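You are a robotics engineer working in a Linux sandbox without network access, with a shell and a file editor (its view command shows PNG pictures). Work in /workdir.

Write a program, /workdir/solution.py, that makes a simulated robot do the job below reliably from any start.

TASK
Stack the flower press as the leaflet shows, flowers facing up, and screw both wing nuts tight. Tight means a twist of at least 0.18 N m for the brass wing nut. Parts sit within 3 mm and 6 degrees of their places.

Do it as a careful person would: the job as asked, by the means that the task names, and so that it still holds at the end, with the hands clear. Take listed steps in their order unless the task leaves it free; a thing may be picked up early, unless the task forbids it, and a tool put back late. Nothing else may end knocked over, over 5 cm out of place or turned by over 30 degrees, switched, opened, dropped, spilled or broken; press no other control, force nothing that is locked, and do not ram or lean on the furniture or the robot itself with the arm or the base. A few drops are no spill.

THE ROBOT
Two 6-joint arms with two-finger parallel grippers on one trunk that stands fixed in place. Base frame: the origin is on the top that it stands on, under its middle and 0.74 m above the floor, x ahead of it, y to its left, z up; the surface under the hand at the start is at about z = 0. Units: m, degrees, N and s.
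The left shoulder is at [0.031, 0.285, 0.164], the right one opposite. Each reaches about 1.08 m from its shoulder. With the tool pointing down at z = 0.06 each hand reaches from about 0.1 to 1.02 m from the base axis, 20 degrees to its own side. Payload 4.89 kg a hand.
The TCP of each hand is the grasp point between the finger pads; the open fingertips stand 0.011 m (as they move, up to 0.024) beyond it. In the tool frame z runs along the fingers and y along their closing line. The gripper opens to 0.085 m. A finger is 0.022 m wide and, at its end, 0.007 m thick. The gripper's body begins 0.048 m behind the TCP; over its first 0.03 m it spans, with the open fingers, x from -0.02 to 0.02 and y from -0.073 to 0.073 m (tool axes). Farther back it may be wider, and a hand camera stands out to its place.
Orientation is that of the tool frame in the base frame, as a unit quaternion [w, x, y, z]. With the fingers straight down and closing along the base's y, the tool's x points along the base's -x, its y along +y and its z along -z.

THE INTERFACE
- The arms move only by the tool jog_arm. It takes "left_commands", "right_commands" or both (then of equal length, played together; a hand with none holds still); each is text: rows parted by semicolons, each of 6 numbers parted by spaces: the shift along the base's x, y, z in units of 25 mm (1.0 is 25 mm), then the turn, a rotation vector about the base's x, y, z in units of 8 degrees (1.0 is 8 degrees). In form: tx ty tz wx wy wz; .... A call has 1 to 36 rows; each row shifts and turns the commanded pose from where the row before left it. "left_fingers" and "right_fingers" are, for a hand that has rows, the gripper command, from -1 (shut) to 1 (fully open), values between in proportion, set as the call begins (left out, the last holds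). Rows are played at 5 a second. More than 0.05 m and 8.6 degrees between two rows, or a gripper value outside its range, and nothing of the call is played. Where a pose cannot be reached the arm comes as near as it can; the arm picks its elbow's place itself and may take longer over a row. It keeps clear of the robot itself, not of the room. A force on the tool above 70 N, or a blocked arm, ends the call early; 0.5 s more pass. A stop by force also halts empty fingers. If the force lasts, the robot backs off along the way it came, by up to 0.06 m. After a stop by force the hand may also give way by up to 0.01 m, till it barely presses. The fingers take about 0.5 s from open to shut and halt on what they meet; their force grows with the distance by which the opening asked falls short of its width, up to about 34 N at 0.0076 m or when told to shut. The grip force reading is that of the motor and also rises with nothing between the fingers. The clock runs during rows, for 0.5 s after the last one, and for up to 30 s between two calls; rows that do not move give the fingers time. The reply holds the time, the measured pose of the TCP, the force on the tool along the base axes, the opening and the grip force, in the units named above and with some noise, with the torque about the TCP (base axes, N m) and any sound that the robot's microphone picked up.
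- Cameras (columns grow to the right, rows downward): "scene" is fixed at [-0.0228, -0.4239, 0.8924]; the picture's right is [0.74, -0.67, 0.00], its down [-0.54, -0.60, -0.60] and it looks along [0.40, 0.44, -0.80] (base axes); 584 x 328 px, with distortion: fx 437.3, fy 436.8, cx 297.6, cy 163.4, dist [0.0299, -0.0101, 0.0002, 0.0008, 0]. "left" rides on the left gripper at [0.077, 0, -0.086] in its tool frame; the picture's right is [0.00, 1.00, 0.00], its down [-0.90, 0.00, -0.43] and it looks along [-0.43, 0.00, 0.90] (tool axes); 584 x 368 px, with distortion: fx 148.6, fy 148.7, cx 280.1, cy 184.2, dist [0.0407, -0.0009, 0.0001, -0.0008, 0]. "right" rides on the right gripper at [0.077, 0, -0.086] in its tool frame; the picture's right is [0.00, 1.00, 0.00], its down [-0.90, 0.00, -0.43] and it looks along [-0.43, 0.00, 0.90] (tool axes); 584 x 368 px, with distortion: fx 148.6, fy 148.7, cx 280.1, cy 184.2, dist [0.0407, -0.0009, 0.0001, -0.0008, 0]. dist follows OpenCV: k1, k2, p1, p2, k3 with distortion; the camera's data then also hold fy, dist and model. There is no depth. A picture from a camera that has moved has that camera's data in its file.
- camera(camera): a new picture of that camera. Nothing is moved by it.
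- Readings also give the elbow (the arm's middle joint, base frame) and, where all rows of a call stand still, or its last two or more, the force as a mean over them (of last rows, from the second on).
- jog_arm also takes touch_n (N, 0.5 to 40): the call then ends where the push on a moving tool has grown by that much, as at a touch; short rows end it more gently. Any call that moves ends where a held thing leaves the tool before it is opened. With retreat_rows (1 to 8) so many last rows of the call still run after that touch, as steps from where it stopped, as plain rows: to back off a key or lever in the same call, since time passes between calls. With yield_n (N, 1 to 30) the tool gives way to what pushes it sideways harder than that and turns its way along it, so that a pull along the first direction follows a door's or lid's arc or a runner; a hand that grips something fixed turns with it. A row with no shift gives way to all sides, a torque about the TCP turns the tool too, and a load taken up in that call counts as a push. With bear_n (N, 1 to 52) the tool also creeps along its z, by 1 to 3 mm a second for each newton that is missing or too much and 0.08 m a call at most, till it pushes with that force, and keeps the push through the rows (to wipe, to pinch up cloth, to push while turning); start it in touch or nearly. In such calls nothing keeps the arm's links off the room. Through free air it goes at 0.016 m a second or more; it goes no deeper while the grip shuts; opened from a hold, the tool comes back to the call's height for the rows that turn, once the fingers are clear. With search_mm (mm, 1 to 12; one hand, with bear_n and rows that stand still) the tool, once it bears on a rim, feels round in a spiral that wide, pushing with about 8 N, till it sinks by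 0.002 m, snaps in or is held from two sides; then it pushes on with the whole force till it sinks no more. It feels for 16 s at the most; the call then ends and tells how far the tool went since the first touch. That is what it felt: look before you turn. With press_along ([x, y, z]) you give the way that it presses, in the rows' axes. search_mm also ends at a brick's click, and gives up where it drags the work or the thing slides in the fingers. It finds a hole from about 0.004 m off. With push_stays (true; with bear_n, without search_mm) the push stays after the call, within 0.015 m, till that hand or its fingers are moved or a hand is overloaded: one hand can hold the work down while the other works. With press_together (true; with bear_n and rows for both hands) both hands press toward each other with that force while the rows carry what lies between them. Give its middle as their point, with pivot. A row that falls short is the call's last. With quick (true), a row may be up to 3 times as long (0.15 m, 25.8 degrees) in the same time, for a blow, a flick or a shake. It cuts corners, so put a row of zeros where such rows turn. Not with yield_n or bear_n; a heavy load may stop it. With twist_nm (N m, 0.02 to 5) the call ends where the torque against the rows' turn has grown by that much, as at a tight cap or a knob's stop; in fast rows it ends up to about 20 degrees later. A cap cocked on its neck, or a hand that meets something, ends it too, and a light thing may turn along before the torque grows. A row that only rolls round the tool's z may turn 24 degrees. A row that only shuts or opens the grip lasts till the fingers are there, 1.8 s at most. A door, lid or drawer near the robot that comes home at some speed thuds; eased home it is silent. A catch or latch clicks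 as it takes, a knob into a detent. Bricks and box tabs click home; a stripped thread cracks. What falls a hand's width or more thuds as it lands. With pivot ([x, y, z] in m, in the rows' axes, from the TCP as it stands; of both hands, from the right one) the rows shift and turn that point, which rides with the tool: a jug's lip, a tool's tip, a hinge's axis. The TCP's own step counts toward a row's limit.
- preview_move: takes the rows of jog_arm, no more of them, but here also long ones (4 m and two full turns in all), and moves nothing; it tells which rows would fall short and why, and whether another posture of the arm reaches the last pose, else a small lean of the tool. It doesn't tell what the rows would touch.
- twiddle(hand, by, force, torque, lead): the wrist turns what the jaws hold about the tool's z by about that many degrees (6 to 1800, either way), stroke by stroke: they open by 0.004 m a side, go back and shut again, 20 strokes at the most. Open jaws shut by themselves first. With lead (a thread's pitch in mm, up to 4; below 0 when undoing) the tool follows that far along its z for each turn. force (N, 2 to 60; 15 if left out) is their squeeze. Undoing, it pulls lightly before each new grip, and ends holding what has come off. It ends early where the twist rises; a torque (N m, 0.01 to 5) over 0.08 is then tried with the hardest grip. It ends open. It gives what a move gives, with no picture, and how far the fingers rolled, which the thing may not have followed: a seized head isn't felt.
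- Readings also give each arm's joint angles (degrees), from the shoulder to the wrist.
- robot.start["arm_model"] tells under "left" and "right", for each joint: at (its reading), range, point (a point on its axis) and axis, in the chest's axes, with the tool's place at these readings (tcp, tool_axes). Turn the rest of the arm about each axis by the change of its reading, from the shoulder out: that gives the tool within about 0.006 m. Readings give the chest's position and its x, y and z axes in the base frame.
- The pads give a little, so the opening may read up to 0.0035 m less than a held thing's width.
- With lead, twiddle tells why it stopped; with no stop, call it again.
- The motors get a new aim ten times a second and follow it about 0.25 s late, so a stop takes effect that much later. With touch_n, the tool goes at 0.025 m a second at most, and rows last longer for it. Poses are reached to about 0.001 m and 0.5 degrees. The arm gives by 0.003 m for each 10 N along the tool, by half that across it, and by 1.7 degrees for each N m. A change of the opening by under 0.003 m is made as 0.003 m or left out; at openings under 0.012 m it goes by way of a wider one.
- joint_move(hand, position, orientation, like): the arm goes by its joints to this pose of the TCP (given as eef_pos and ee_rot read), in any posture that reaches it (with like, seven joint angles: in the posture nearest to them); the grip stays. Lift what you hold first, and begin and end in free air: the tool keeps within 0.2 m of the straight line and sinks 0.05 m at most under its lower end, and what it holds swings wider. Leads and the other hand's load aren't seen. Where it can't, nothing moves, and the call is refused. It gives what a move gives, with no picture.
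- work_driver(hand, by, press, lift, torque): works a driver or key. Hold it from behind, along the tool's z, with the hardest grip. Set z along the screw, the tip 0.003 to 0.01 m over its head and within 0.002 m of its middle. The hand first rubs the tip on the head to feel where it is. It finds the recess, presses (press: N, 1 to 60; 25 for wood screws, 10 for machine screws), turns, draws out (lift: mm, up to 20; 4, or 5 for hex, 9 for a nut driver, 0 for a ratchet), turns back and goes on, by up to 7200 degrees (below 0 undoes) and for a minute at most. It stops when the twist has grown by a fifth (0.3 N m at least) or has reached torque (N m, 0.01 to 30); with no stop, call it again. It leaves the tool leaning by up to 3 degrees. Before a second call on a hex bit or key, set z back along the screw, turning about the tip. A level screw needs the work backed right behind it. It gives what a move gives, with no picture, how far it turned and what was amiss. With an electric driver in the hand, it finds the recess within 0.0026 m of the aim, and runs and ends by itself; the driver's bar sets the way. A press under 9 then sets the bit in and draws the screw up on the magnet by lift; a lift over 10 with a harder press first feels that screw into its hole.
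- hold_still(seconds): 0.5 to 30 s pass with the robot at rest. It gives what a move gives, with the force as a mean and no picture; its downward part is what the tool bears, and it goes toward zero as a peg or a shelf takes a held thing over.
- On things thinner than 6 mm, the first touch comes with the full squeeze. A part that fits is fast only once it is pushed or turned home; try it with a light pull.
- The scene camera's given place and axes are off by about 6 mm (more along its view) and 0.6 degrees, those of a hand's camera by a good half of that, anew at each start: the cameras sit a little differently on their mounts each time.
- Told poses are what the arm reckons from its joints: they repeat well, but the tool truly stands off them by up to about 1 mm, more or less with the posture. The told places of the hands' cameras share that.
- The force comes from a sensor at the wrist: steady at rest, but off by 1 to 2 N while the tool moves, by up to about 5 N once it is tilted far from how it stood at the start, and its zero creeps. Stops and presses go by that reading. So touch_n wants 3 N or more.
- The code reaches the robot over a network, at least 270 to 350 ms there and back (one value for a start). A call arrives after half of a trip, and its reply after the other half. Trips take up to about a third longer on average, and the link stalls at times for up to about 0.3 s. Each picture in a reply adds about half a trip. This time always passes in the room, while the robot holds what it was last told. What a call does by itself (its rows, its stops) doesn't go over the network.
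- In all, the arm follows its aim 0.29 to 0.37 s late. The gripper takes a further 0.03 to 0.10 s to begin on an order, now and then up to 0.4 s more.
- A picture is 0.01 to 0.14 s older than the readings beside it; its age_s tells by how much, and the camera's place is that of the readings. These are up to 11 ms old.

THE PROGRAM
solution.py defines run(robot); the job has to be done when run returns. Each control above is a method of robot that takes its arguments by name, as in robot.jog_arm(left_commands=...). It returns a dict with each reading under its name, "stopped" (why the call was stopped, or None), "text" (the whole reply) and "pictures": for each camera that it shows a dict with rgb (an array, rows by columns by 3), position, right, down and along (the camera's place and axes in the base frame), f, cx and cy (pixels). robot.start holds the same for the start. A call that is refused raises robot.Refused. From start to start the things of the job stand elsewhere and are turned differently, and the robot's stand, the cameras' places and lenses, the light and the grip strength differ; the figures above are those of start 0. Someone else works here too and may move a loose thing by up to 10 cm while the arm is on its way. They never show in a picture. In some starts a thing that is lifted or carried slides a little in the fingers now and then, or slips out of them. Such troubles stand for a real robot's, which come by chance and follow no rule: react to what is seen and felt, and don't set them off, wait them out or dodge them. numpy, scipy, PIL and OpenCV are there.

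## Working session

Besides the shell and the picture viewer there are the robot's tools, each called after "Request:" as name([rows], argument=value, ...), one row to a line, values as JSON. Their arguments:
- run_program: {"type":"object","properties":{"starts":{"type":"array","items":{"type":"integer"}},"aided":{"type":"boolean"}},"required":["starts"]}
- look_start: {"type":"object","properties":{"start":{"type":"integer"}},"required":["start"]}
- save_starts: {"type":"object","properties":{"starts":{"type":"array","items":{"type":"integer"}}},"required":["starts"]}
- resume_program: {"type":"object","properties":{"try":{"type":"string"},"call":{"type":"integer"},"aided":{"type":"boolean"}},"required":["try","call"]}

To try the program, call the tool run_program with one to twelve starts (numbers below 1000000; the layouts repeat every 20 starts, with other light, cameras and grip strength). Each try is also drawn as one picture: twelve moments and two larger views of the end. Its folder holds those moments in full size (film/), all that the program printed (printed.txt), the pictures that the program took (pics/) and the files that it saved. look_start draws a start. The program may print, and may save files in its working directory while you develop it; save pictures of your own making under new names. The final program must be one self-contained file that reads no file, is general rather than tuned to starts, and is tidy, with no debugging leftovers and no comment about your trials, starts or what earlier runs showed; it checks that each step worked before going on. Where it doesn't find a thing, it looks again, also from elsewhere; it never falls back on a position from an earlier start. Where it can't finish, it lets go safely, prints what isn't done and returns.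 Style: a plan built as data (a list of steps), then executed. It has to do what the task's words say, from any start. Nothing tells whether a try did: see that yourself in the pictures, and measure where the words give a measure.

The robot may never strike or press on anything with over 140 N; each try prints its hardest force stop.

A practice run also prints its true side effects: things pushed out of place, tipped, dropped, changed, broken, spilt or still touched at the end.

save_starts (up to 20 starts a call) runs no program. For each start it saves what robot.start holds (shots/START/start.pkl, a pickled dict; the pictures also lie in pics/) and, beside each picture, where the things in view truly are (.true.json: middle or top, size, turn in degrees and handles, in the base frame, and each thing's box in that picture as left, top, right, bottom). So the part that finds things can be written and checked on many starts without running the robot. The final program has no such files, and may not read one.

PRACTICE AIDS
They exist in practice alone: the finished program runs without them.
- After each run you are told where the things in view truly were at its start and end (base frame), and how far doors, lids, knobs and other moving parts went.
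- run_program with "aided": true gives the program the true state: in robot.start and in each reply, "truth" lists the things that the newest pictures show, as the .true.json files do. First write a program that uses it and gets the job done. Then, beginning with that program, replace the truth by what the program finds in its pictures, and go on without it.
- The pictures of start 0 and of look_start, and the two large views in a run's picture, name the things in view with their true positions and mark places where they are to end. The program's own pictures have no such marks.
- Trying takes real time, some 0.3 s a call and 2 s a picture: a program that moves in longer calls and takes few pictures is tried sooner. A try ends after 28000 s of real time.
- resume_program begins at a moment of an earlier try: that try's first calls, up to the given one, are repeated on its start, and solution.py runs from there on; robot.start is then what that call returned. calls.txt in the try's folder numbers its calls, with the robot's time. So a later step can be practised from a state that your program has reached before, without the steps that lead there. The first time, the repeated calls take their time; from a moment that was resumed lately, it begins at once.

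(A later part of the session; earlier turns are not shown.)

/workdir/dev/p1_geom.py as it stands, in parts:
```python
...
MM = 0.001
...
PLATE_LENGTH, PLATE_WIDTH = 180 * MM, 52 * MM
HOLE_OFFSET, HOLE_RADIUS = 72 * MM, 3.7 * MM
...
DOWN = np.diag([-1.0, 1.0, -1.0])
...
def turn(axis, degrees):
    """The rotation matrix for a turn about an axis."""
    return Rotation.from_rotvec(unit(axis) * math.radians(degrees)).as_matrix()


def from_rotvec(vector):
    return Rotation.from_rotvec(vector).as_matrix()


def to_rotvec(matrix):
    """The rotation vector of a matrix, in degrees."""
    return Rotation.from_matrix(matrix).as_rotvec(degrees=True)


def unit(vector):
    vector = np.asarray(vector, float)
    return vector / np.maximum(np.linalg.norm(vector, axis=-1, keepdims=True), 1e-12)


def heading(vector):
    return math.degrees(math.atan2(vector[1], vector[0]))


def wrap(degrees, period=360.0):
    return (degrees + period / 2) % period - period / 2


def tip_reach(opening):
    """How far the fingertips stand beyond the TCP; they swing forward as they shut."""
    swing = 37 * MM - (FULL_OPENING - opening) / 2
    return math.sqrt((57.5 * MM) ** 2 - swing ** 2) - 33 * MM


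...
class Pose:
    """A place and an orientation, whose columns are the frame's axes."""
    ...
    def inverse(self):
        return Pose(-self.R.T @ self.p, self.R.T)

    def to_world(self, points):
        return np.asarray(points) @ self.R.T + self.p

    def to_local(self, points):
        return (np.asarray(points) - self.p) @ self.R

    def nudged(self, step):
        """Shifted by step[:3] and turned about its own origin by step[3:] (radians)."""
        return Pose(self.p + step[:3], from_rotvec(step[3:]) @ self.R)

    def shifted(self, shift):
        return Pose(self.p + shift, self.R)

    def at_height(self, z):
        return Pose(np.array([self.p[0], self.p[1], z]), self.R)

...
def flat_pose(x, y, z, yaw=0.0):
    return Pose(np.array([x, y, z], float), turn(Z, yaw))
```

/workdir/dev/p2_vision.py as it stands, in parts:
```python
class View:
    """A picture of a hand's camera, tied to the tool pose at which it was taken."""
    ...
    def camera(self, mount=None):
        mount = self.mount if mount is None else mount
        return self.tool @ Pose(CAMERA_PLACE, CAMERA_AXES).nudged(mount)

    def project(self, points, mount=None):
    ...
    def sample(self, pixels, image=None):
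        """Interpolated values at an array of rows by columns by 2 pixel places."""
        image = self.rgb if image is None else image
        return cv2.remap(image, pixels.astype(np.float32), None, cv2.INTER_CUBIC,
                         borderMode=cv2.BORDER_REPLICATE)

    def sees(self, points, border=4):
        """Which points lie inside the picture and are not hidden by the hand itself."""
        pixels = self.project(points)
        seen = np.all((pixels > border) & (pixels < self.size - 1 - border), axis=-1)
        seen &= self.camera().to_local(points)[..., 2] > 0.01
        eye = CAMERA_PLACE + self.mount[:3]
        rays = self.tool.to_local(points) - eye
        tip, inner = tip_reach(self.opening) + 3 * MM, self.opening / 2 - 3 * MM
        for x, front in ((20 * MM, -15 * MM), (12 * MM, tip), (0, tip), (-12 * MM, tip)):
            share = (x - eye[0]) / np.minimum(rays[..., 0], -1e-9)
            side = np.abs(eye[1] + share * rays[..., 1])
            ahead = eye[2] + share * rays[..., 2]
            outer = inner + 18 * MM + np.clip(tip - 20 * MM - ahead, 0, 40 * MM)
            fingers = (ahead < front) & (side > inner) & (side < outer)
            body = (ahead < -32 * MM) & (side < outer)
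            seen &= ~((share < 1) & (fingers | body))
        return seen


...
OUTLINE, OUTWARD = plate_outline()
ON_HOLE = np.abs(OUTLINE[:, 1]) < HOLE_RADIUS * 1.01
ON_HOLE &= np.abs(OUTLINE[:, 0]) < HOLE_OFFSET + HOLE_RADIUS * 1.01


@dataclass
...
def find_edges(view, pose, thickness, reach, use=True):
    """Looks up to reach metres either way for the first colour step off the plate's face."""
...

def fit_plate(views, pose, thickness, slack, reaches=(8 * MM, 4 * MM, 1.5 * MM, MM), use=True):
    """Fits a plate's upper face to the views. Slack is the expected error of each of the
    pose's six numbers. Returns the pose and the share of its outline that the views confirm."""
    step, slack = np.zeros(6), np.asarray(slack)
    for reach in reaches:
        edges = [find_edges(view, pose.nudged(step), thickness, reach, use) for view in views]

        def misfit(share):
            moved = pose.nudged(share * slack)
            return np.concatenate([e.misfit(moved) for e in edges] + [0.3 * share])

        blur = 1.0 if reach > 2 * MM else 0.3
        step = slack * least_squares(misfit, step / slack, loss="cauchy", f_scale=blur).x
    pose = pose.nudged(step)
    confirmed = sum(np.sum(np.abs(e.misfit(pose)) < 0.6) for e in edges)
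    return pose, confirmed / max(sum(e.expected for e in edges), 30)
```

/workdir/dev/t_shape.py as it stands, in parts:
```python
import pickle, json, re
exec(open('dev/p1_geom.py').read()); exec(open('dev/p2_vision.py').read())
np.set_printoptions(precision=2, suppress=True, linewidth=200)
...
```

View /workdir/v/a.png

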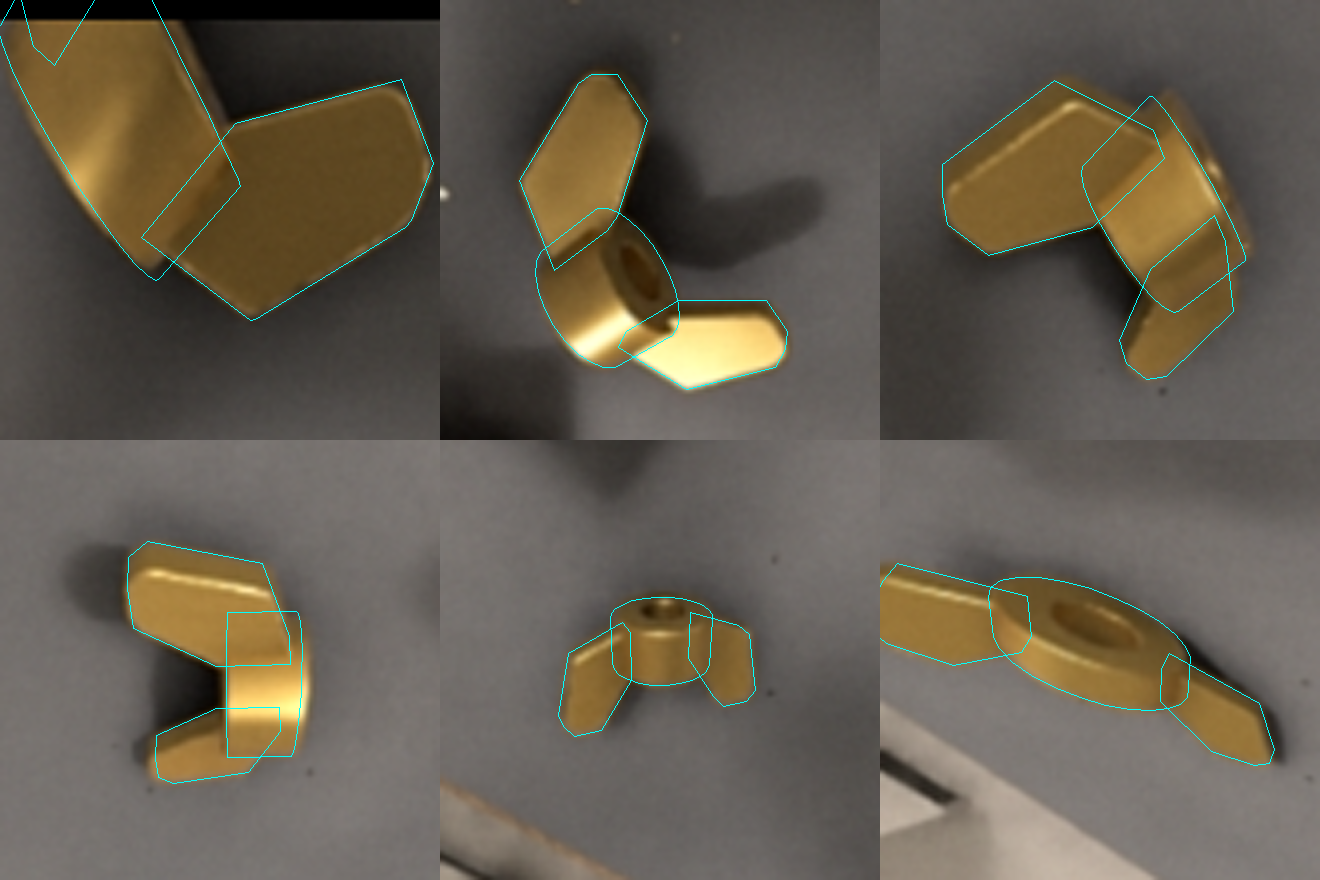

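```bash
cd /workdir
python3 - <<'EOF'
s=open('dev/p2_vision.py').read()
i=s.index('def fit_plate')
s=s[:i]+'''def fit_plate(views, pose, thickness, slack, reaches=(8 * MM, 4 * MM, 1.5 * MM, MM), use=True):
    """Fits a plate's upper face to the views. Slack is the expected error of each of the
    pose's six numbers. Returns the pose and the share of its outline that the views confirm."""
    state, slack = np.zeros(7), np.array([*slack, EDGE_BIAS])
    for reach in reaches:
        edges = [find_edges(view, pose.nudged((state * slack)[:6]), thickness, reach, use)
                 for view in views]

        def misfit(share):
            step = share * slack
            moved = pose.nudged(step[:6])
            return np.concatenate([e.misfit(moved) + step[6] for e in edges] + [0.3 * share])

        blur = 1.0 if reach > 2 * MM else 0.3
        fit = least_squares(misfit, state, loss="cauchy", f_scale=blur)
        state = fit.x
    confirmed = np.sum(np.abs(fit.fun[:-7]) < 0.6)
    return pose.nudged((state * slack)[:6]), confirmed / max(sum(e.expected for e in edges), 30)


def calibrate(views, plates, mount):
    """Finds how the camera really sits on the hand, from level plates (pose, thickness) seen in
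    many views. Changes mount in place and returns the plates' poses and the median misfit."""
    poses = [pose for pose, _ in plates]
    units = np.array([MM, MM, MM, 0.01, 0.01, 0.01])
    for reach in (8 * MM, 4 * MM, 1.5 * MM, MM):
        edges = [(k, find_edges(view, pose, plates[k][1], reach))
                 for k, pose in enumerate(poses) for view in views]
        edges = [(k, e) for k, e in edges if len(e.index) > 8]

        def moved(state):
            return [pose.nudged(units * [x, y, 0, 0, 0, yaw])
                    for pose, (x, y, yaw) in zip(poses, state[7:].reshape(-1, 3))]

        def misfit(state):
            now, trial = moved(state), mount + state[:6] * units
            return np.concatenate([e.misfit(now[k], trial) + state[6] for k, e in edges]
                                  + [0.01 * state])

        fit = least_squares(misfit, np.zeros(7 + 3 * len(poses)), loss="cauchy",
                            f_scale=1.0 if reach > 2 * MM else 0.3)
        mount += fit.x[:6] * units
        poses = moved(fit.x)
    return poses, float(np.median(np.abs(fit.fun)))


def tint(rgb):
    """A colour's log ratios red over green and green over blue, and its log brightness."""
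    logs = np.log(np.maximum(rgb, 0) + 3)
    return np.stack([logs[..., 0] - logs[..., 1], logs[..., 1] - logs[..., 2], logs.mean(-1)], -1)


class Map:
    """A level plane of the work area as seen from above, pieced together from views."""

    CELL = 2 * MM

    def __init__(self, views, z, low, high):
        xs, ys = (np.arange(a, b, self.CELL) for a, b in zip(low, high))
        self.points = np.stack([*np.meshgrid(xs, ys, indexing="ij"),
                                np.full((len(xs), len(ys)), z)], -1)
        self.rgb = np.zeros(self.points.shape, np.float32)
        steepest = np.zeros(self.points.shape[:2])
        for view in views:
            steep = unit(view.camera().p - self.points)[..., 2] * view.sees(self.points)
            better = steep > steepest
            self.rgb[better] = view.sample(view.project(self.points), view.balanced())[better]
            steepest = np.maximum(steep, steepest)
        self.seen = steepest > 0.4
        self.tint = tint(self.rgb)

    def likeness(self, colour):
        """How much each cell looks like a plate of this tint; a neutral one has to be bright."""
        distance = np.linalg.norm(self.tint[..., :2] - colour, axis=-1)
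        if np.linalg.norm(colour) < 0.1:
            return 2 * self.tint[..., 2] - 10 * np.maximum(distance - 0.06, 0)
        return np.exp(-0.5 * (distance / (0.05 + 0.12 * np.linalg.norm(colour))) ** 2)

    def plates(self, colour, count):
        """The poses of the best plate-shaped patches of a tint, best first."""
        likeness = self.likeness(colour).astype(np.float32)
        likeness[~self.seen] = np.median(likeness[self.seen])
        rows, columns = likeness.shape
        side = int(math.hypot(rows, columns))
        length, width = (int(size / self.CELL) for size in (PLATE_LENGTH, PLATE_WIDTH))
        best, yaws = np.zeros_like(likeness), np.zeros_like(likeness)
        for yaw in range(0, 180, 5):
            warp = cv2.getRotationMatrix2D((columns / 2, rows / 2), 90 - yaw, 1)
            warp[:, 2] += (side - columns) / 2, (side - rows) / 2
            turned = cv2.warpAffine(likeness, warp, (side, side), borderMode=cv2.BORDER_REPLICATE)
            inside = cv2.blur(turned, (length - 5, width - 5))
            flanks, ends = cv2.blur(turned, (length - 5, 3)), cv2.blur(turned, (3, width - 5))
            around = [np.roll(flanks, k * (width // 2 + 4), 0) for k in (-1, 1)]
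            around += [np.roll(ends, k * (length // 2 + 7), 1) for k in (-1, 1)]
            score = inside - (np.max(around, 0) + np.mean(around, 0)) / 2
            score = cv2.warpAffine(score, warp, (columns, rows), flags=cv2.WARP_INVERSE_MAP)
            yaws[score > best] = yaw
            best = np.maximum(best, score)
        best *= self.seen
        found = []
        while len(found) < count and best.max() > 0.2:
            cell = np.unravel_index(np.argmax(best), best.shape)
            found.append(flat_pose(*self.points[cell], yaws[cell]))
            best[np.linalg.norm(self.points - self.points[cell], axis=-1) < PLATE_WIDTH] = 0
        return found


def shows_flowers(views, pose):
    """Whether the middle strip of a plate's face carries a print."""
    spots = [[[x, y, 0] for x in np.linspace(-40, 40, 41)] for y in (-9, -5, 0, 5, 9)]
    points = pose.to_world(np.array(spots) * MM)
    view = max(views, key=lambda v: v.sees(points).mean() / np.linalg.norm(v.camera().p - pose.p))
    colours = tint(view.sample(view.project(points)))[view.sees(points)]
    if len(colours) < 50:
        return False
    off = np.abs(colours - np.median(colours, axis=0)) / [0.1, 0.15, 0.25]
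    return np.mean(off.max(axis=1) > 1) > 0.1


def bolt_tip(view, guess):
    """The middle of a steel bolt's tip that is seen from straight above, against the wood."""
    steps = np.linspace(-7, 7, 57) * MM
    offsets = np.stack([*np.meshgrid(steps, steps), np.zeros((57, 57))], -1)
    radius = np.linalg.norm(offsets, axis=-1)
    for _ in range(4):
        rgb = view.sample(view.project(guess + offsets), view.balanced())
        warmth = rgb[..., 0] - rgb[..., 2]
        wood = np.median(warmth[(radius > 6 * MM) & (radius < 7 * MM)])
        steel = np.clip((0.8 - warmth / max(wood, 10)) / 0.6, 0, 1) * (radius < 6 * MM)
        if not 12 < steel.sum() * (steps[1] - steps[0]) ** 2 / MM ** 2 < 60:
            return None
        guess = guess + np.tensordot(steel, offsets, 2) / steel.sum()
    return guess


'''
s=s.replace('''    def sees(self, points''','''    def balanced(self):
        """The picture without its colour cast: most of what it shows is grey or white."""
        colours = self.rgb[: self.size[1] * 2 // 3 : 2, ::2].reshape(-1, 3)
        colours = tint(colours[(colours.min(axis=1) > 45) & (colours.max(axis=1) < 250)])[:, :2]
        cast = np.zeros(2)
        for spread in (0.25, 0.15, 0.08, 0.08):
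            near = np.linalg.norm(colours - cast, axis=1) < spread
            cast = np.median(colours[near], axis=0) if near.any() else cast
        return self.rgb * np.exp([-cast[0], 0, cast[1]]).astype(np.float32)

    def sees(self, points''')
s=s.replace('''ON_HOLE &= np.abs(OUTLINE[:, 0]) < HOLE_OFFSET + HOLE_RADIUS * 1.01
''','''ON_HOLE &= np.abs(OUTLINE[:, 0]) < HOLE_OFFSET + HOLE_RADIUS * 1.01
EDGE_BIAS = 0.2  # pixels by which blur may make a bright face look larger or smaller
''')
open('dev/p2_vision.py','w').write(s)
EOF
cat > dev/t_find.py <<'EOF'
import pickle, time
exec(open('dev/p1_geom.py').read()); exec(open('dev/p2_vision.py').read())
np.set_printoptions(precision=2, suppress=True, linewidth=200)
C=dict(wood=(.21,.32),yellow=(.11,.60),pink=(.31,-.11),blue=(-.175,-.185),white=(.02,.04))
ims=[]
for s in (1,8,13):
    L=pickle.load(open(f'runs/004_start{s}/log.pkl','rb'))
    V=[View(e['pic'],e['p'],e['w'],np.zeros(6)) for e in L if e['tag']=='survey' and e['side']=='right']
    t0=time.time(); m=Map(V,0.029,(0.1,-0.42),(0.6,0.52)); ims.append(m.rgb[:,:,::-1]*m.seen[...,None])
    for n,c in C.items():
        for p in m.plates(np.array(c),3):
            f,q=fit_plate(V,p,0.008,[.01,.01,.004,1e-4,1e-4,.1])
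            print(s,n,p.p*1000,round(p.yaw),'->',f.p*1000,round(f.yaw,1),'%.2f'%q,shows_flowers(V,f))
    print(time.time()-t0)
    M=pickle.load(open('dev/mounts.pkl','rb'))
    for side in ('left','right'):
        B=[View(e['pic'],e['p'],e['w'],M[s,side]) for e in L if e['tag']=='base' and e['side']==side]
        print(side,bolt_tip(B[3],np.array([.265,.018,.079]))*1000,bolt_tip(B[6],np.array([.265,.162,.079]))*1000)
cv2.imwrite('v/a.png',np.hstack(ims))
EOF
python3 dev/t_find.py
```

```text
1 wood [372.  92.  29.] 90 -> [371.32  92.12  25.18] 90.1 1.00 True
1 wood [268.  92.  29.] 90 -> [267.    91.6   19.43] 90.2 0.74 False
1 wood [538.  -2.  29.] 90 -> [538.28  -6.09  26.13] 89.7 0.33 True
1 yellow [ 222. -136.   29.] 90 -> [ 222.46 -138.41   20.88] 90.1 1.00 True
1 yellow [228. -84.  29.] 75 -> [223.46 -85.16  28.84] 79.3 0.24 True
1 yellow [ 222. -196.   29.] 75 -> [ 223.4  -188.5    27.59] 74.5 0.19 True
1 pink [308. 314.  29.] 90 -> [306.19 318.66  23.79] 90.0 0.99 True
1 pink [306. 370.  29.] 90 -> [306.29 354.06  31.83] 90.1 0.55 True
1 pink [308. 262.  29.] 105 -> [304.5  262.75  28.66] 100.1 0.24 True
1 blue [ 310. -144.   29.] 90 -> [ 307.37 -138.21   20.82] 90.2 1.00 True
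1 blue [308. -86.  29.] 90 -> [307.23 -90.02  23.54] 90.3 0.62 True
1 blue [ 306. -196.   29.] 90 -> [ 307.7  -192.76   32.9 ] 90.1 0.53 True
1 white [448.  92.  29.] 135 -> [449.85  84.15  32.19] 133.4 0.27 True
1 white [220. 322.  29.] 90 -> [221.65 321.13  21.84] 90.1 0.93 False
1 white [448.  22.  29.] 135 -> [445.88  25.53  28.84] 133.8 0.23 True
3.7976458072662354
left [264.98  18.24  79.  ] [264.95 162.37  79.  ]
right [264.8   17.94  79.  ] [264.86 162.55  79.  ]
8 wood [368.  94.  29.] 90 -> [364.07  89.12  33.37] 90.1 0.89 True
8 wood [536.  -4.  29.] 90 -> [534.76  -4.88  29.16] 90.1 0.33 True
8 wood [262.  90.  29.] 90 -> [260.1   89.32  26.58] 90.0 0.71 False
8 yellow [ 212. -140.   29.] 90 -> [ 216.13 -141.36   30.18] 90.1 0.72 True
8 yellow [214. -88.  29.] 105 -> [211.21 -90.79  19.06] 99.4 0.15 True
8 yellow [ 212. -200.   29.] 75 -> [ 214.41 -191.25   32.19] 73.3 0.22 True
8 pink [302. 322.  29.] 90 -> [299.42 317.43  30.83] 90.1 0.77 True
8 pink [300. 374.  29.] 90 -> [299.37 364.05  31.51] 90.2 0.43 True
8 pink [302. 270.  29.] 105 -> [299.   271.25  29.11] 101.8 0.18 True
8 blue [ 300. -146.   29.] 90 -> [ 300.91 -141.13   29.67] 90.2 0.93 True
8 blue [300. -88.  29.] 90 -> [300.74 -93.12  31.99] 90.3 0.51 True
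8 blue [ 300. -202.   29.] 75 -> [ 304.   -193.52   32.91] 79.6 0.23 True
8 white [448.  20.  29.] 135 -> [453.    20.6   28.23] 136.0 0.23 True
8 white [214. 324.  29.] 95 -> [214.49 318.9   29.83] 90.2 0.92 False
8 white [292. -24.  29.] 55 -> [296.44 -20.9   31.01] 57.4 0.17 True
3.458117723464966
left [264.68  18.3   79.  ] [265.08 162.3   79.  ]
right [264.73  18.22  79.  ] [265.17 162.02  79.  ]
13 wood [376.  90.  29.] 90 -> [373.8   90.65  26.76] 90.4 1.00 True
13 wood [272.  92.  29.] 90 -> [269.9   90.23  20.61] 90.3 0.62 False
13 wood [540. -46.  29.] 90 -> [536.88 -49.38  31.04] 89.2 0.37 True
13 yellow [ 224. -136.   29.] 90 -> [ 226.12 -139.9    22.27] 90.3 0.73 True
13 yellow [230. -84.  29.] 75 -> [229.24 -83.89  29.21] 77.5 0.16 True
13 yellow [ 224. -196.   29.] 75 -> [ 227.01 -188.34   23.92] 76.2 0.16 True
13 pink [310. 314.  29.] 90 -> [307.97 311.55  29.16] 90.2 0.95 True
13 pink [308. 368.  29.] 90 -> [307.87 361.71  28.17] 90.1 0.54 True
13 pink [310. 260.  29.] 105 -> [308.02 263.5   29.86] 94.4 0.26 True
13 blue [ 308. -144.   29.] 90 -> [ 310.7  -139.47   22.05] 90.4 0.96 True
13 blue [312. -88.  29.] 90 -> [310.35 -90.96  23.88] 90.4 0.60 True
13 blue [ 310. -196.   29.] 90 -> [ 310.95 -194.61   37.8 ] 90.3 0.51 True
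13 white [454.  18.  29.] 130 -> [461.73  16.35  24.68] 132.8 0.22 False
13 white [222. 320.  29.] 90 -> [223.67 318.88  23.41] 90.3 0.89 False
13 white [476.  88.  29.] 155 -> [476.33  89.33  24.7 ] 158.5 0.18 True
4.625071048736572
left [265.12  17.55  79.  ] [264.38 163.15  79.  ]
right [264.9   17.07  79.  ] [264.92 162.92  79.  ][ WARN:0@13.661] global loadsave.cpp:1063 imwrite_ Unsupported depth image for selected encoder is fallbacked to CV_8U.
```

```bash
cd /workdir; python3 - <<'EOF'
s=open('dev/p2_vision.py').read()
s=s.replace('''            best[np.linalg.norm(self.points - self.points[cell], axis=-1) < PLATE_WIDTH] = 0
''','''            away = np.abs(found[-1].to_local(self.points))
            best[(away[..., 0] < 0.8 * PLATE_LENGTH) & (away[..., 1] < 0.8 * PLATE_WIDTH)] = 0
''')
s=s.replace("reaches=(8 * MM, 4 * MM, 1.5 * MM, MM), use=True):","reaches=(12 * MM, 4 * MM, 1.5 * MM, MM), use=True):")
open('dev/p2_vision.py','w').write(s)
EOF
cat > dev/p3_hand.py <<'EOF'
class Trouble(Exception):
    """A step did not go as planned."""


def downward(x, y, z, yaw=0.0):
    """A tool pose with the fingers straight down; the camera looks in the direction of yaw."""
    return Pose(np.array([x, y, z], float), turn(Z, yaw) @ DOWN)


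def lean_and_yaw(orientation):
    """Splits a tool orientation into a lean (rotation vector, radians) and a yaw before it."""
    back = -orientation[:, 2]
    lean = unit(np.cross(Z, back)) * math.acos(np.clip(back[2], -1, 1))
    return lean, heading(-from_rotvec(-lean) @ orientation[:, 0])


class Hand:
    """One arm with its gripper and its camera."""

    SHIFT_UNIT, TURN_UNIT, MOST_ROWS = 25 * MM, 8.0, 36
    WRIST_RANGE = 168.0

    def __init__(self, robot, side):
        self.robot, self.side = robot, side
        self.mount = np.zeros(6)
        self.foot = np.array(robot.start["arm_model"][side]["point"][0][:2])
        self.read(robot.start)

    def read(self, reply):
        w, x, y, z = reply[f"{self.side}_ee_rot"]
        self.pose = Pose(np.array(reply[f"{self.side}_eef_pos"]),
                         Rotation.from_quat([x, y, z, w]).as_matrix())
        self.force = np.array(reply[f"{self.side}_force"])
        self.torque = np.array(reply[f"{self.side}_torque"])
        self.opening = reply[f"{self.side}_grip_width"]
        self.wrist = reply[f"{self.side}_joint angles"][-1]
        self.stopped = reply["stopped"]

    def rows(self, steps):
        scale = [self.SHIFT_UNIT] * 3 + [self.TURN_UNIT] * 3
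        return ";".join(" ".join(f"{v:.4f}" for v in step / scale) for step in np.array(steps))

    def jog(self, steps, opening=None, **options):
        """Plays steps (shift in m, turn in degrees). Returns whether all of them were played."""
        if opening is not None:
            options[f"{self.side}_fingers"] = float(np.clip(2 * opening / FULL_OPENING - 1, -1, 1))
        for first in range(0, len(steps), self.MOST_ROWS):
            options[f"{self.side}_commands"] = self.rows(steps[first:first + self.MOST_ROWS])
            self.read(self.robot.jog_arm(**options))
            if self.stopped:
                return False
        return True

    def free_yaw(self, point):
        """The yaw at which the wrist stands in the middle of its range, at a point."""
        reach = point[:2] - self.foot
        offset = math.degrees(math.asin(min(0.127 / np.linalg.norm(reach), 1)))
        return heading(reach) + (offset if self.side == "left" else -offset)

    def route(self, targets, stride, start=None):
        """Steps along straight lines through the targets, never rolling the wrist past its end."""
        steps, here = [], start or self.pose
        for target in targets:
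            ends = []
            for pose in (here, target):
                lean, yaw = lean_and_yaw(pose.R)
                middle = self.free_yaw(pose.p)
                ends.append(np.array([*pose.p, *lean, middle + wrap(yaw - middle)]))
            change = ends[1] - ends[0]
            swing = math.degrees(np.linalg.norm(change[3:6])) + abs(change[6])
            count = max(1, math.ceil(np.linalg.norm(change[:3]) / stride), math.ceil(swing / 8.4))
            for k in range(1, count + 1):
                state = ends[0] + change * k / count
                pose = Pose(state[:3], from_rotvec(state[3:6]) @ turn(Z, state[6]) @ DOWN)
                steps.append([*(pose.p - here.p), *to_rotvec(pose.R @ here.R.T)])
                here = pose
        return steps

    def move(self, *targets, stride=35 * MM, **options):
        """Goes through the targets; raises if the hand is stopped or falls short."""
        if not self.jog(self.route(targets, stride), **options):
            raise Trouble(f"the hand was stopped: {self.stopped}")
        if np.linalg.norm(self.pose.p - targets[-1].p) > 8 * MM:
            raise Trouble("the hand cannot reach its aim")

    def settle(self, target, within=0.25 * MM):
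        """Takes out what is left of the way to a pose in free air."""
        for _ in range(4):
            shift, twist = target.p - self.pose.p, to_rotvec(target.R @ self.pose.R.T)
            if np.linalg.norm(shift) < within and np.linalg.norm(twist) < 0.25:
                return
            self.jog(self.route([target], 10 * MM) + [np.zeros(6)])

    def shift(self, way, stride=20 * MM, **options):
        """Shifts the commanded pose. Returns whether the whole way was gone."""
        count = max(1, math.ceil(np.linalg.norm(way) / stride))
        return self.jog([[*(np.array(way) / count), 0, 0, 0]] * count, **options)

    def grip(self, opening):
        self.jog([np.zeros(6)], opening)

    def rest(self):
        """Stands still for a moment, which gives steady force readings."""
        self.jog([np.zeros(6)] * 2)

    def look(self):
        picture = self.robot.camera(camera=self.side)["pictures"][self.side]
        return View(picture, self.pose.p, self.opening, self.mount)

    def look_from(self, *targets, **options):
        self.move(*targets, **options)
        self.rest()
        return self.look()

    def over(self, point, height, yaw):
        """The downward pose that puts the camera straight above a point."""
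        pose = downward(point[0], point[1], height, yaw)
        return pose.shifted(-(pose.R @ (CAMERA_PLACE + self.mount[:3])) * [1, 1, 0])


EOF
cat > dev/p4_task.py <<'EOF'
@dataclass(frozen=True)
class Plate:
    name: str
    tint: tuple
    thickness: float
    printed: bool = True


WOOD = (0.21, 0.32)
BASE = Plate("base", WOOD, 12 * MM, printed=False)
YELLOW = Plate("yellow pad", (0.11, 0.60), 8 * MM)
PINK = Plate("pink pad", (0.31, -0.11), 8 * MM)
BLUE = Plate("blue pad", (-0.175, -0.185), 8 * MM)
WHITE = Plate("white pad", (0.02, 0.04), 8 * MM, printed=False)
TOP = Plate("wooden top", WOOD, 12 * MM)
LAYERS = (YELLOW, PINK, BLUE, WHITE, TOP)

BOARD_TOP, RISER_TOP, BOLT_TOP = 11 * MM, 21 * MM, 79 * MM
WORK_AREA = (0.10, -0.45), (0.62, 0.52)
TRAVEL_HEIGHT = 0.135
LEVEL = (10 * MM, 10 * MM, 3 * MM, 1e-4, 1e-4, 0.1)
FREE = (10 * MM, 10 * MM, 5 * MM, 0.05, 0.05, 0.1)


class Job:
    def __init__(self, robot):
        self.hand, self.idle = Hand(robot, "right"), Hand(robot, "left")
        self.places = {}
        self.bolts = []
        self.stack_top = BOARD_TOP + BASE.thickness

    def make_room(self):
        for hand, pose in ((self.idle, downward(0.45, 0.24, 0.62)), (self.hand, downward(0.38, -0.15, 0.32))):
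            hand.move(hand.pose.at_height(max(hand.pose.p[2], 0.36)), pose, opening=FULL_OPENING)

    def survey(self):
        views = [self.hand.look_from(downward(0.38, y, 0.30)) for y in (-0.13, 0.2)]
        chart = Map(views, RISER_TOP + 8 * MM, *WORK_AREA)
        for plate in (BASE, *LAYERS):
            top = (BOARD_TOP if plate is BASE else RISER_TOP) + plate.thickness
            fits = [fit_plate(views, pose.at_height(top), plate.thickness, LEVEL)
                    for pose in chart.plates(np.array(plate.tint), 3)]
            fits = [fit for fit in fits if fit[1] > 0.45 and shows_flowers(views, fit[0]) == plate.printed]
            self.places[plate] = max(fits, key=lambda fit: fit[1])[0].at_height(top)
            log(plate.name, self.places[plate].p, self.places[plate].yaw, [f[1] for f in fits])

    def calibrate(self):
        x, y, _ = self.places[BASE].p
        stations = ((0.05, 0.06, 0.14, 0), (0.08, 0.0, 0.13, 90), (0.0, 0.17, 0.13, 90), (0.02, -0.06, 0.15, 170),
                    (0.04, -0.1, 0.13, 0), (0.0, -0.17, 0.13, -90), (0.08, 0.0, 0.13, -90))
        views = [self.hand.look_from(downward(x + dx, y + dy, z, yaw)) for dx, dy, z, yaw in stations]
        poses, misfit = calibrate(views, [(self.places[p], p.thickness) for p in LAYERS], self.hand.mount)
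        self.places.update(zip(LAYERS, poses))
        self.places[BASE], share = fit_plate(views, self.places[BASE], BASE.thickness, LEVEL, use=~ON_HOLE)
        log("mount", self.hand.mount * 1000, misfit, "base", self.places[BASE].p, self.places[BASE].yaw, share)

    def find_bolts(self):
        base = self.places[BASE]
        yaw = 90 + wrap(base.yaw - 90, 180)
        guesses = [(base.p + turn(Z, yaw) @ X * side * HOLE_OFFSET) * [1, 1, 0] + BOLT_TOP * Z for side in (-1, 1)]
        seen = []
        for facing in (yaw - 180, yaw):
            for guess in guesses:
                pose = self.hand.over(guess, 0.105, facing)
                self.hand.move(pose.at_height(0.115), pose)
                self.hand.settle(pose, 0.6 * MM)
                seen.append(bolt_tip(self.hand.look(), guess))
                log("bolt", facing, seen[-1])
        self.bolts = list(np.mean(np.reshape(seen, (2, 2, 3)), axis=0))
        self.places[BASE] = flat_pose(*np.mean(self.bolts, axis=0)[:2], base.p[2], heading(self.bolts[1] - self.bolts[0]))

    def stack(self, plate):
        hand = self.hand
        pose = self.places[plate]
        yaw = 90 + wrap(pose.yaw - 90, 180)
        pose = flat_pose(*pose.p, yaw)
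        view = hand.look_from(hand.pose.at_height(TRAVEL_HEIGHT), downward(*pose.p[:2], TRAVEL_HEIGHT, yaw),
                              downward(*pose.p[:2], pose.p[2] + 45 * MM, yaw), opening=66 * MM)
        pose, share = fit_plate([view], pose, plate.thickness, FREE)
        log(plate.name, "seen", pose.p, pose.yaw, pose.tilt, share)
        pose = flat_pose(*pose.p[:2], self.places[plate].p[2], pose.yaw)
        depth = plate.thickness - 1.5 * MM
        grasp = downward(*pose.p[:2], pose.p[2] - depth + tip_reach(PLATE_WIDTH), pose.yaw)
        hand.move(grasp, touch_n=6)
        hand.settle(grasp, 0.4 * MM)
        hand.grip(0)
        log("grip", hand.opening, hand.force, hand.pose.p - grasp.p)
        held = grasp.inverse() @ pose
        base = self.places[BASE]
        above = base.at_height(BOLT_TOP + plate.thickness + 4 * MM)
        lift = (above @ held.inverse())
        hand.move(hand.pose.at_height(lift.p[2] + 10 * MM), lift.shifted(10 * MM * Z), lift)
        hand.rest()
        view = hand.look()
        seen, share = fit_plate([view], view.tool @ held, plate.thickness, FREE, reaches=(4 * MM, 1.5 * MM, MM))
        now = view.tool.inverse() @ seen
        log("held", now.p - held.p, to_rotvec(now.R @ held.R.T), share)
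        held = Pose(now.p * [1, 0, 0] + held.p * [0, 0, 1], turn(Z, to_rotvec(now.R @ held.R.T)[2] * 0) @ held.R)
        lift = above @ held.inverse()
        hand.settle(lift)
        log("settled", hand.pose.p - lift.p, to_rotvec(hand.pose.R @ lift.R.T), hand.force)
        seat = base.at_height(self.stack_top + plate.thickness) @ held.inverse()
        done = hand.shift((seat.p[2] - 2 * MM - hand.pose.p[2]) * Z, stride=3 * MM, touch_n=5)
        log("down", done, hand.pose.p - seat.p, hand.force, hand.torque)
        hand.rest()
        log("rest", hand.pose.p - seat.p, hand.force, hand.torque)
        hand.grip(66 * MM)
        view = hand.look_from(hand.pose.at_height(0.115))
        self.stack_top += plate.thickness
        pose, share = fit_plate([view], base.at_height(self.stack_top), plate.thickness, FREE, use=~ON_HOLE)
        log("placed", pose.p - base.at_height(self.stack_top).p, pose.yaw - base.yaw, pose.tilt, share)


EOF
cat > dev/debug.py <<'EOF'
import pickle as _pickle, sys as _sys
_LOG = open('dev_log.txt', 'w'); _VIEWS = open('views.pkl', 'wb'); _N = [0, 0]
def _fmt(a):
    if isinstance(a, np.ndarray): return '[' + ' '.join('%.4f' % v if abs(v) < 1 else '%.2f' % v for v in a.ravel()) + ']'
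    if isinstance(a, (float, np.floating)): return '%.4g' % a
    if isinstance(a, Pose): return 'P(%s yaw %.1f tilt %.1f)' % (_fmt(a.p), a.yaw, a.tilt)
    if isinstance(a, (list, tuple)): return '(' + ' '.join(_fmt(v) for v in a) + ')'
    return str(a)
def log(*a):
    _LOG.write('#%d ' % _N[0] + ' '.join(_fmt(v) for v in a) + '\n'); _LOG.flush()
class _Spy:
    def __init__(s, r): s._r = r; s.start = r.start; s.truth = r.start.get('truth')
    def __getattr__(s, n):
        f = getattr(s._r, n)
        if not callable(f) or isinstance(f, type): return f
        def g(**k):
            _N[0] += 1
            r = f(**k)
            if 'truth' in r: s.truth = r['truth']
            if r.get('stopped'): log('  STOP', n, r['stopped'][:150])
            extra = [l for l in r['text'].split('\n') if not l.startswith(('left', 'right', 'chest', 'clock', 'taken', 'stopped', 'truth', 'every row'))]
            if extra and n != 'preview_move': log('  TEXT', n, ' | '.join(extra)[:400])
            s.clock = r.get('clock', getattr(s, 'clock', 0))
            return r
        return g
_look = Hand.look
def _look2(self):
    v = _look(self)
    d = dict(v.__dict__); d['rgb'] = v.rgb.astype(np.uint8); d['tool'] = (v.tool.p, v.tool.R); d['mount'] = v.mount.copy()
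    d['call'] = _N[0]; d['by'] = _sys._getframe(1).f_code.co_name + '<' + _sys._getframe(2).f_code.co_name; d['truth'] = getattr(self.robot, 'truth', None)
    _pickle.dump(d, _VIEWS); _VIEWS.flush()
    return v
Hand.look = _look2
def nut_truth(robot): return [(t['centre'], t['yaw'], t['tilt']) for t in (robot.truth or []) if 'nut' in t['name']]
EOF
cat > dev/x1.py <<'EOF'
def run(robot):
    robot = _Spy(robot); j = Job(robot); h = j.hand
    j.make_room(); j.survey(); nuts = nut_truth(robot); j.calibrate(); j.find_bolts()
    for p in LAYERS: j.stack(p)
    log('MOUNT', repr(h.mount.tolist()), 'BOLTS', repr([b.tolist() for b in j.bolts]), robot.clock)
    n = np.array(min(nuts)[0]); log(nuts)
    for yaw, tilt, ht, back in ((-90, 30, 0.06, 0.03), (-60, 20, 0.07, 0.06), (-110, 36, 0.045, 0.05), (60, 25, 0.06, 0.05), (90, 36, 0.045, 0.05), (120, 30, 0.07, 0.02), (180, 20, 0.075, 0.01)):
        R = turn(Z, yaw) @ turn(Y, -tilt) @ DOWN
        P = Pose(n + turn(Z, yaw) @ np.array([-back, 0, ht]) - R @ CAMERA_PLACE, R)
        h.look_from(h.pose.at_height(0.14), P.at_height(0.14), P, opening=FULL_OPENING)
    h.move(h.pose.at_height(0.14), downward(0.35, 0, 0.2))
EOF
cat > dev/build.sh <<'EOF'
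#!/bin/bash
# build.sh X : dev build with debug + dev/X.py as the run()
cd /workdir; cat dev/p[0-9]*.py dev/debug.py dev/$1.py > solution.py; python3 -m py_compile solution.py
EOF
cat > dev/off.py <<'EOF'
import pickle, glob, time, sys
for _f in sorted(glob.glob('/workdir/dev/p[0-9]*.py')): exec(compile(open(_f).read(), _f, 'exec'))
np.set_printoptions(precision=2, suppress=True, linewidth=200)
def log(*a): print(*a)
def load_views(run):
    f = open(glob.glob(f'/workdir/runs/{run}*/views.pkl')[0], 'rb'); out = []
    while True:
        try: d = pickle.load(f)
        except EOFError: return out
        v = View.__new__(View); v.__dict__.update(d); v.rgb = d['rgb'].astype(np.float32); v.tool = Pose(*d['tool']); out.append(v)
def sheet(ims, cols, name='v/a.png'):
    ims = [np.clip(i, 0, 255).astype(np.uint8) for i in ims]
    while len(ims) % cols: ims.append(np.zeros_like(ims[0]))
    cv2.imwrite('/workdir/' + name, np.vstack([np.hstack(ims[i:i + cols]) for i in range(0, len(ims), cols)])[:, :, ::-1])
def crop(v, point, h=40, k=4, polys=(), text=''):
    c = v.project(np.array(point)).round().astype(int); c = np.clip(c, 0, v.size - 1)
    im = cv2.copyMakeBorder(v.rgb, h, h, h, h, 0)[c[1]:c[1] + 2 * h, c[0]:c[0] + 2 * h]
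    im = np.clip(cv2.resize(im, None, fx=k, fy=k, interpolation=cv2.INTER_CUBIC), 0, 255).astype(np.uint8)
    for p in polys: cv2.polylines(im, [cv2.convexHull((((v.project(p) - c + h) + .5) * k - .5).astype(np.float32)).round().astype(np.int32)], True, (0, 255, 255), 1)
    cv2.putText(im, text or str(getattr(v, 'call', '')), (3, 14), 0, 0.5, (255, 0, 0), 1)
    return im
EOF
chmod +x dev/build.sh; dev/build.sh x1
```

```text
(no output)
```

Request:
run_program(starts=[4], aided=true)

```text
start 4: the program crashed; ended at 231 s after 137 calls; force stops 1, the hardest at 106 N; side effects: fp leaflet is still touched; picture: runs/005_start4/film.png
truly, at the start (base frame, m): yellow blotter pad middle [0.22, -0.14, 0.025], turned -90.0 degrees; pink blotter pad middle [0.305, 0.32, 0.025], turned -90.0 degrees; blue blotter pad middle [0.305, -0.14, 0.025], turned -90.0 degrees; white cover pad middle [0.22, 0.32, 0.025], turned -90.0 degrees; flower press top middle [0.37, 0.09, 0.027], turned -90.0 degrees; brass wing nut middle [0.378, 0.311, 0.019], turned 64.0 degrees; brass wing nut middle [0.439, -0.047, 0.019], turned -86.0 degrees; flower press leaflet middle [0.594, 0.145, 0.133], turned -93.0 degrees; grey project board middle [0.32, 0.09, 0.011], turned -90.0 degrees; flower press base middle [0.265, 0.09, 0.045], turned -90.0 degrees
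truly, at the end (base frame, m): yellow blotter pad middle [0.265, 0.091, 0.031], turned -90.0 degrees; pink blotter pad middle [0.265, 0.091, 0.039], turned -90.0 degrees; blue blotter pad middle [0.266, 0.091, 0.047], turned -90.0 degrees; white cover pad middle [0.266, 0.091, 0.055], turned -90.0 degrees; flower press top middle [0.37, 0.09, 0.027], turned -90.0 degrees; brass wing nut middle [0.379, 0.313, 0.018], turned 64.0 degrees; brass wing nut middle [0.439, -0.044, 0.018], turned -86.0 degrees; flower press leaflet middle [0.604, 0.144, 0.133], turned -90.0 degrees; grey project board middle [0.32, 0.09, 0.011], turned -90.0 degrees; flower press base middle [0.265, 0.09, 0.045], turned -90.0 degrees
Traceback (most recent call last):
  File "solution.py", line 639, in run
    for p in LAYERS: j.stack(p)
                     ~~~~~~~^^^
  File "solution.py", line 565, in stack
    view = hand.look_from(hand.pose.at_height(TRAVEL_HEIGHT), downward(*pose.p[:2], TRAVEL_HEIGHT, yaw),
  File "solution.py", line 479, in look_from
    self.move(*targets, **options)
    ~~~~~~~~~^^^^^^^^^^^^^^^^^^^^^
  File "solution.py", line 450, in move
    raise Trouble(f"the hand was stopped: {self.stopped}")
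<run_path>.Trouble: the hand was stopped: stopped in row 11 (right hand): the force on the tool passed its limit at 106 N (the readings are from after the stop); the commanded pose is now the measured one
```

```bash
cd /workdir; cut -c1-230 runs/005_start4/dev_log.txt; ls runs/005_start4/film
```

```text
#8 base [0.2593 0.0896 0.0230] 89.44 (0.6585)
#8 yellow pad [0.2145 -0.1402 0.0290] 89.54 (0.6695)
#8 pink pad [0.3038 0.3185 0.0290] 89.61 (0.6607)
#8 blue pad [0.2970 -0.1411 0.0290] 89.46 (0.6364)
#8 white pad [0.2174 0.3197 0.0290] 90.53 (0.6477)
#8 wooden top [0.5233 0.0448 0.0330] 87.23 (0.6627 0.7018)
#29 mount [-1.31 1.73 -0.3612 4.08 -9.61 -8.32] 0.1214 base [0.2649 0.0895 0.0269] 89.94 0.8812
#31 bolt -90.06 [0.2653 0.0178 0.0790]
#36 bolt -90.06 [0.2655 0.1620 0.0790]
#42 bolt 89.94 [0.2648 0.0177 0.0790]
#48 bolt 89.94 [0.2649 0.1618 0.0790]
#51 yellow pad seen [0.2198 -0.1403 0.0301] 89.92 1.01 1
#57 grip 0.052 [-0.3000 0.3000 0.3000] [0.0002 0.0001 -0.0003]
#60 held [0.0000 -0.0001 -0.0018] [-1.08 -0.3163 0.2926] 0.9792
#64 settled [0.0001 0.0003 -0.0005] [-0.2430 -0.0808 0.1493] [-0.5000 0.0000 0.1000]
#65   STOP jog_arm stopped in row 21 (right hand): the force on the tool changed by as much as was asked; the commanded pose now lies on the row's line, as far along as 
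#65 down False [-0.0003 -0.0004 0.0037] [-0.3000 0.2000 0.9000] [0.0100 -0.0500 0.0000]
#66 rest [-0.0003 -0.0004 0.0038] [-0.4000 0.1000 1.10] [0.0000 -0.0500 0.0200]
#70 placed [-0.0006 -0.0004 0.0039] -0.005863 0.1108 0.9875
#73 pink pad seen [0.3050 0.3196 0.0301] 89.88 0.4156 1
#79 grip 0.052 [-0.2000 0.0000 0.4000] [-0.0002 -0.0002 -0.0002]
#82 held [-0.0002 -0.0001 -0.0026] [-2.38 -0.5304 -0.1583] 1
#86 settled [-0.0003 0.0005 0.0005] [-0.1622 -0.1620 -0.0938] [-0.3000 0.0000 -0.2000]
#87   STOP jog_arm stopped in row 19 (right hand): the force on the tool changed by as much as was asked; the commanded pose now lies on the row's line, as far along as 
#87 down False [-0.0004 -0.0002 0.0036] [-0.8000 0.1000 1.60] [-0.0300 -0.0900 0.0200]
#88 rest [-0.0003 -0.0002 0.0037] [-0.8000 0.3000 0.8000] [-0.0500 -0.1000 0.0100]
#92 placed [-0.0003 -0.0004 0.0035] 0.006972 0.9324 1
#95 blue pad seen [0.3047 -0.1404 0.0293] 89.91 0.2265 1
#101 grip 0.052 [-0.4000 0.2000 0.5000] [-0.0000 -0.0009 -0.0003]
#104 held [-0.0007 -0.0001 -0.0018] [-0.7946 0.0774 0.4885] 0.9583
#108 settled [-0.0003 -0.0001 -0.0005] [0.1621 -0.0001 0.3924] [0.0000 0.1000 -0.1000]
#109   STOP jog_arm stopped in row 16 (right hand): the force on the tool changed by as much as was asked; the commanded pose now lies on the row's line, as far along as 
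#109 down False [0.0003 0.0000 0.0039] [-0.5000 -0.2000 1.20] [0.0200 -0.0400 0.0300]
#110 rest [0.0004 0.0000 0.0039] [-0.1000 -0.2000 0.7000] [0.0400 -0.0400 0.0100]
#114 placed [0.0003 0.0001 0.0037] 0.04801 0.7002 1
#117 white pad seen [0.2200 0.3197 0.0301] 89.89 0.3089 1
#123 grip 0.052 [-0.2000 0.1000 0.2000] [-0.0003 0.0001 0.0004]
#126 held [0.0001 0.0001 -0.0015] [-0.8354 -0.3503 -0.2156] 0.9583
#130 settled [0.0006 -0.0003 -0.0001] [-0.3244 -0.3240 0.2304] [-0.2000 0.2000 0.1000]
#131   STOP jog_arm stopped in row 13 (right hand): the force on the tool changed by as much as was asked; the commanded pose now lies on the row's line, as far along as 
#131 down False [0.0007 0.0005 0.0045] [0.1000 0.0000 1.00] [-0.0100 -0.0500 0.0200]
#132 rest [0.0006 0.0003 0.0045] [-0.1000 0.0000 0.9000] [0.0000 -0.0400 0.0200]
#136 placed [0.0007 0.0003 0.0043] 0.3904 1.716 1
#137   STOP jog_arm stopped in row 11 (right hand): the force on the tool passed its limit at 106 N (the readings are from after the stop); the commanded pose is now the 
#137   TEXT jog_arm stops so far: 1, the hardest at 106 N
00_0s.png
01_21s.png
02_36s.png
03_47s.png
04_63s.png
05_82s.png
06_100s.png
07_125s.png
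08_147s.png
09_165s.png
10_197s.png
11_231s.png
```

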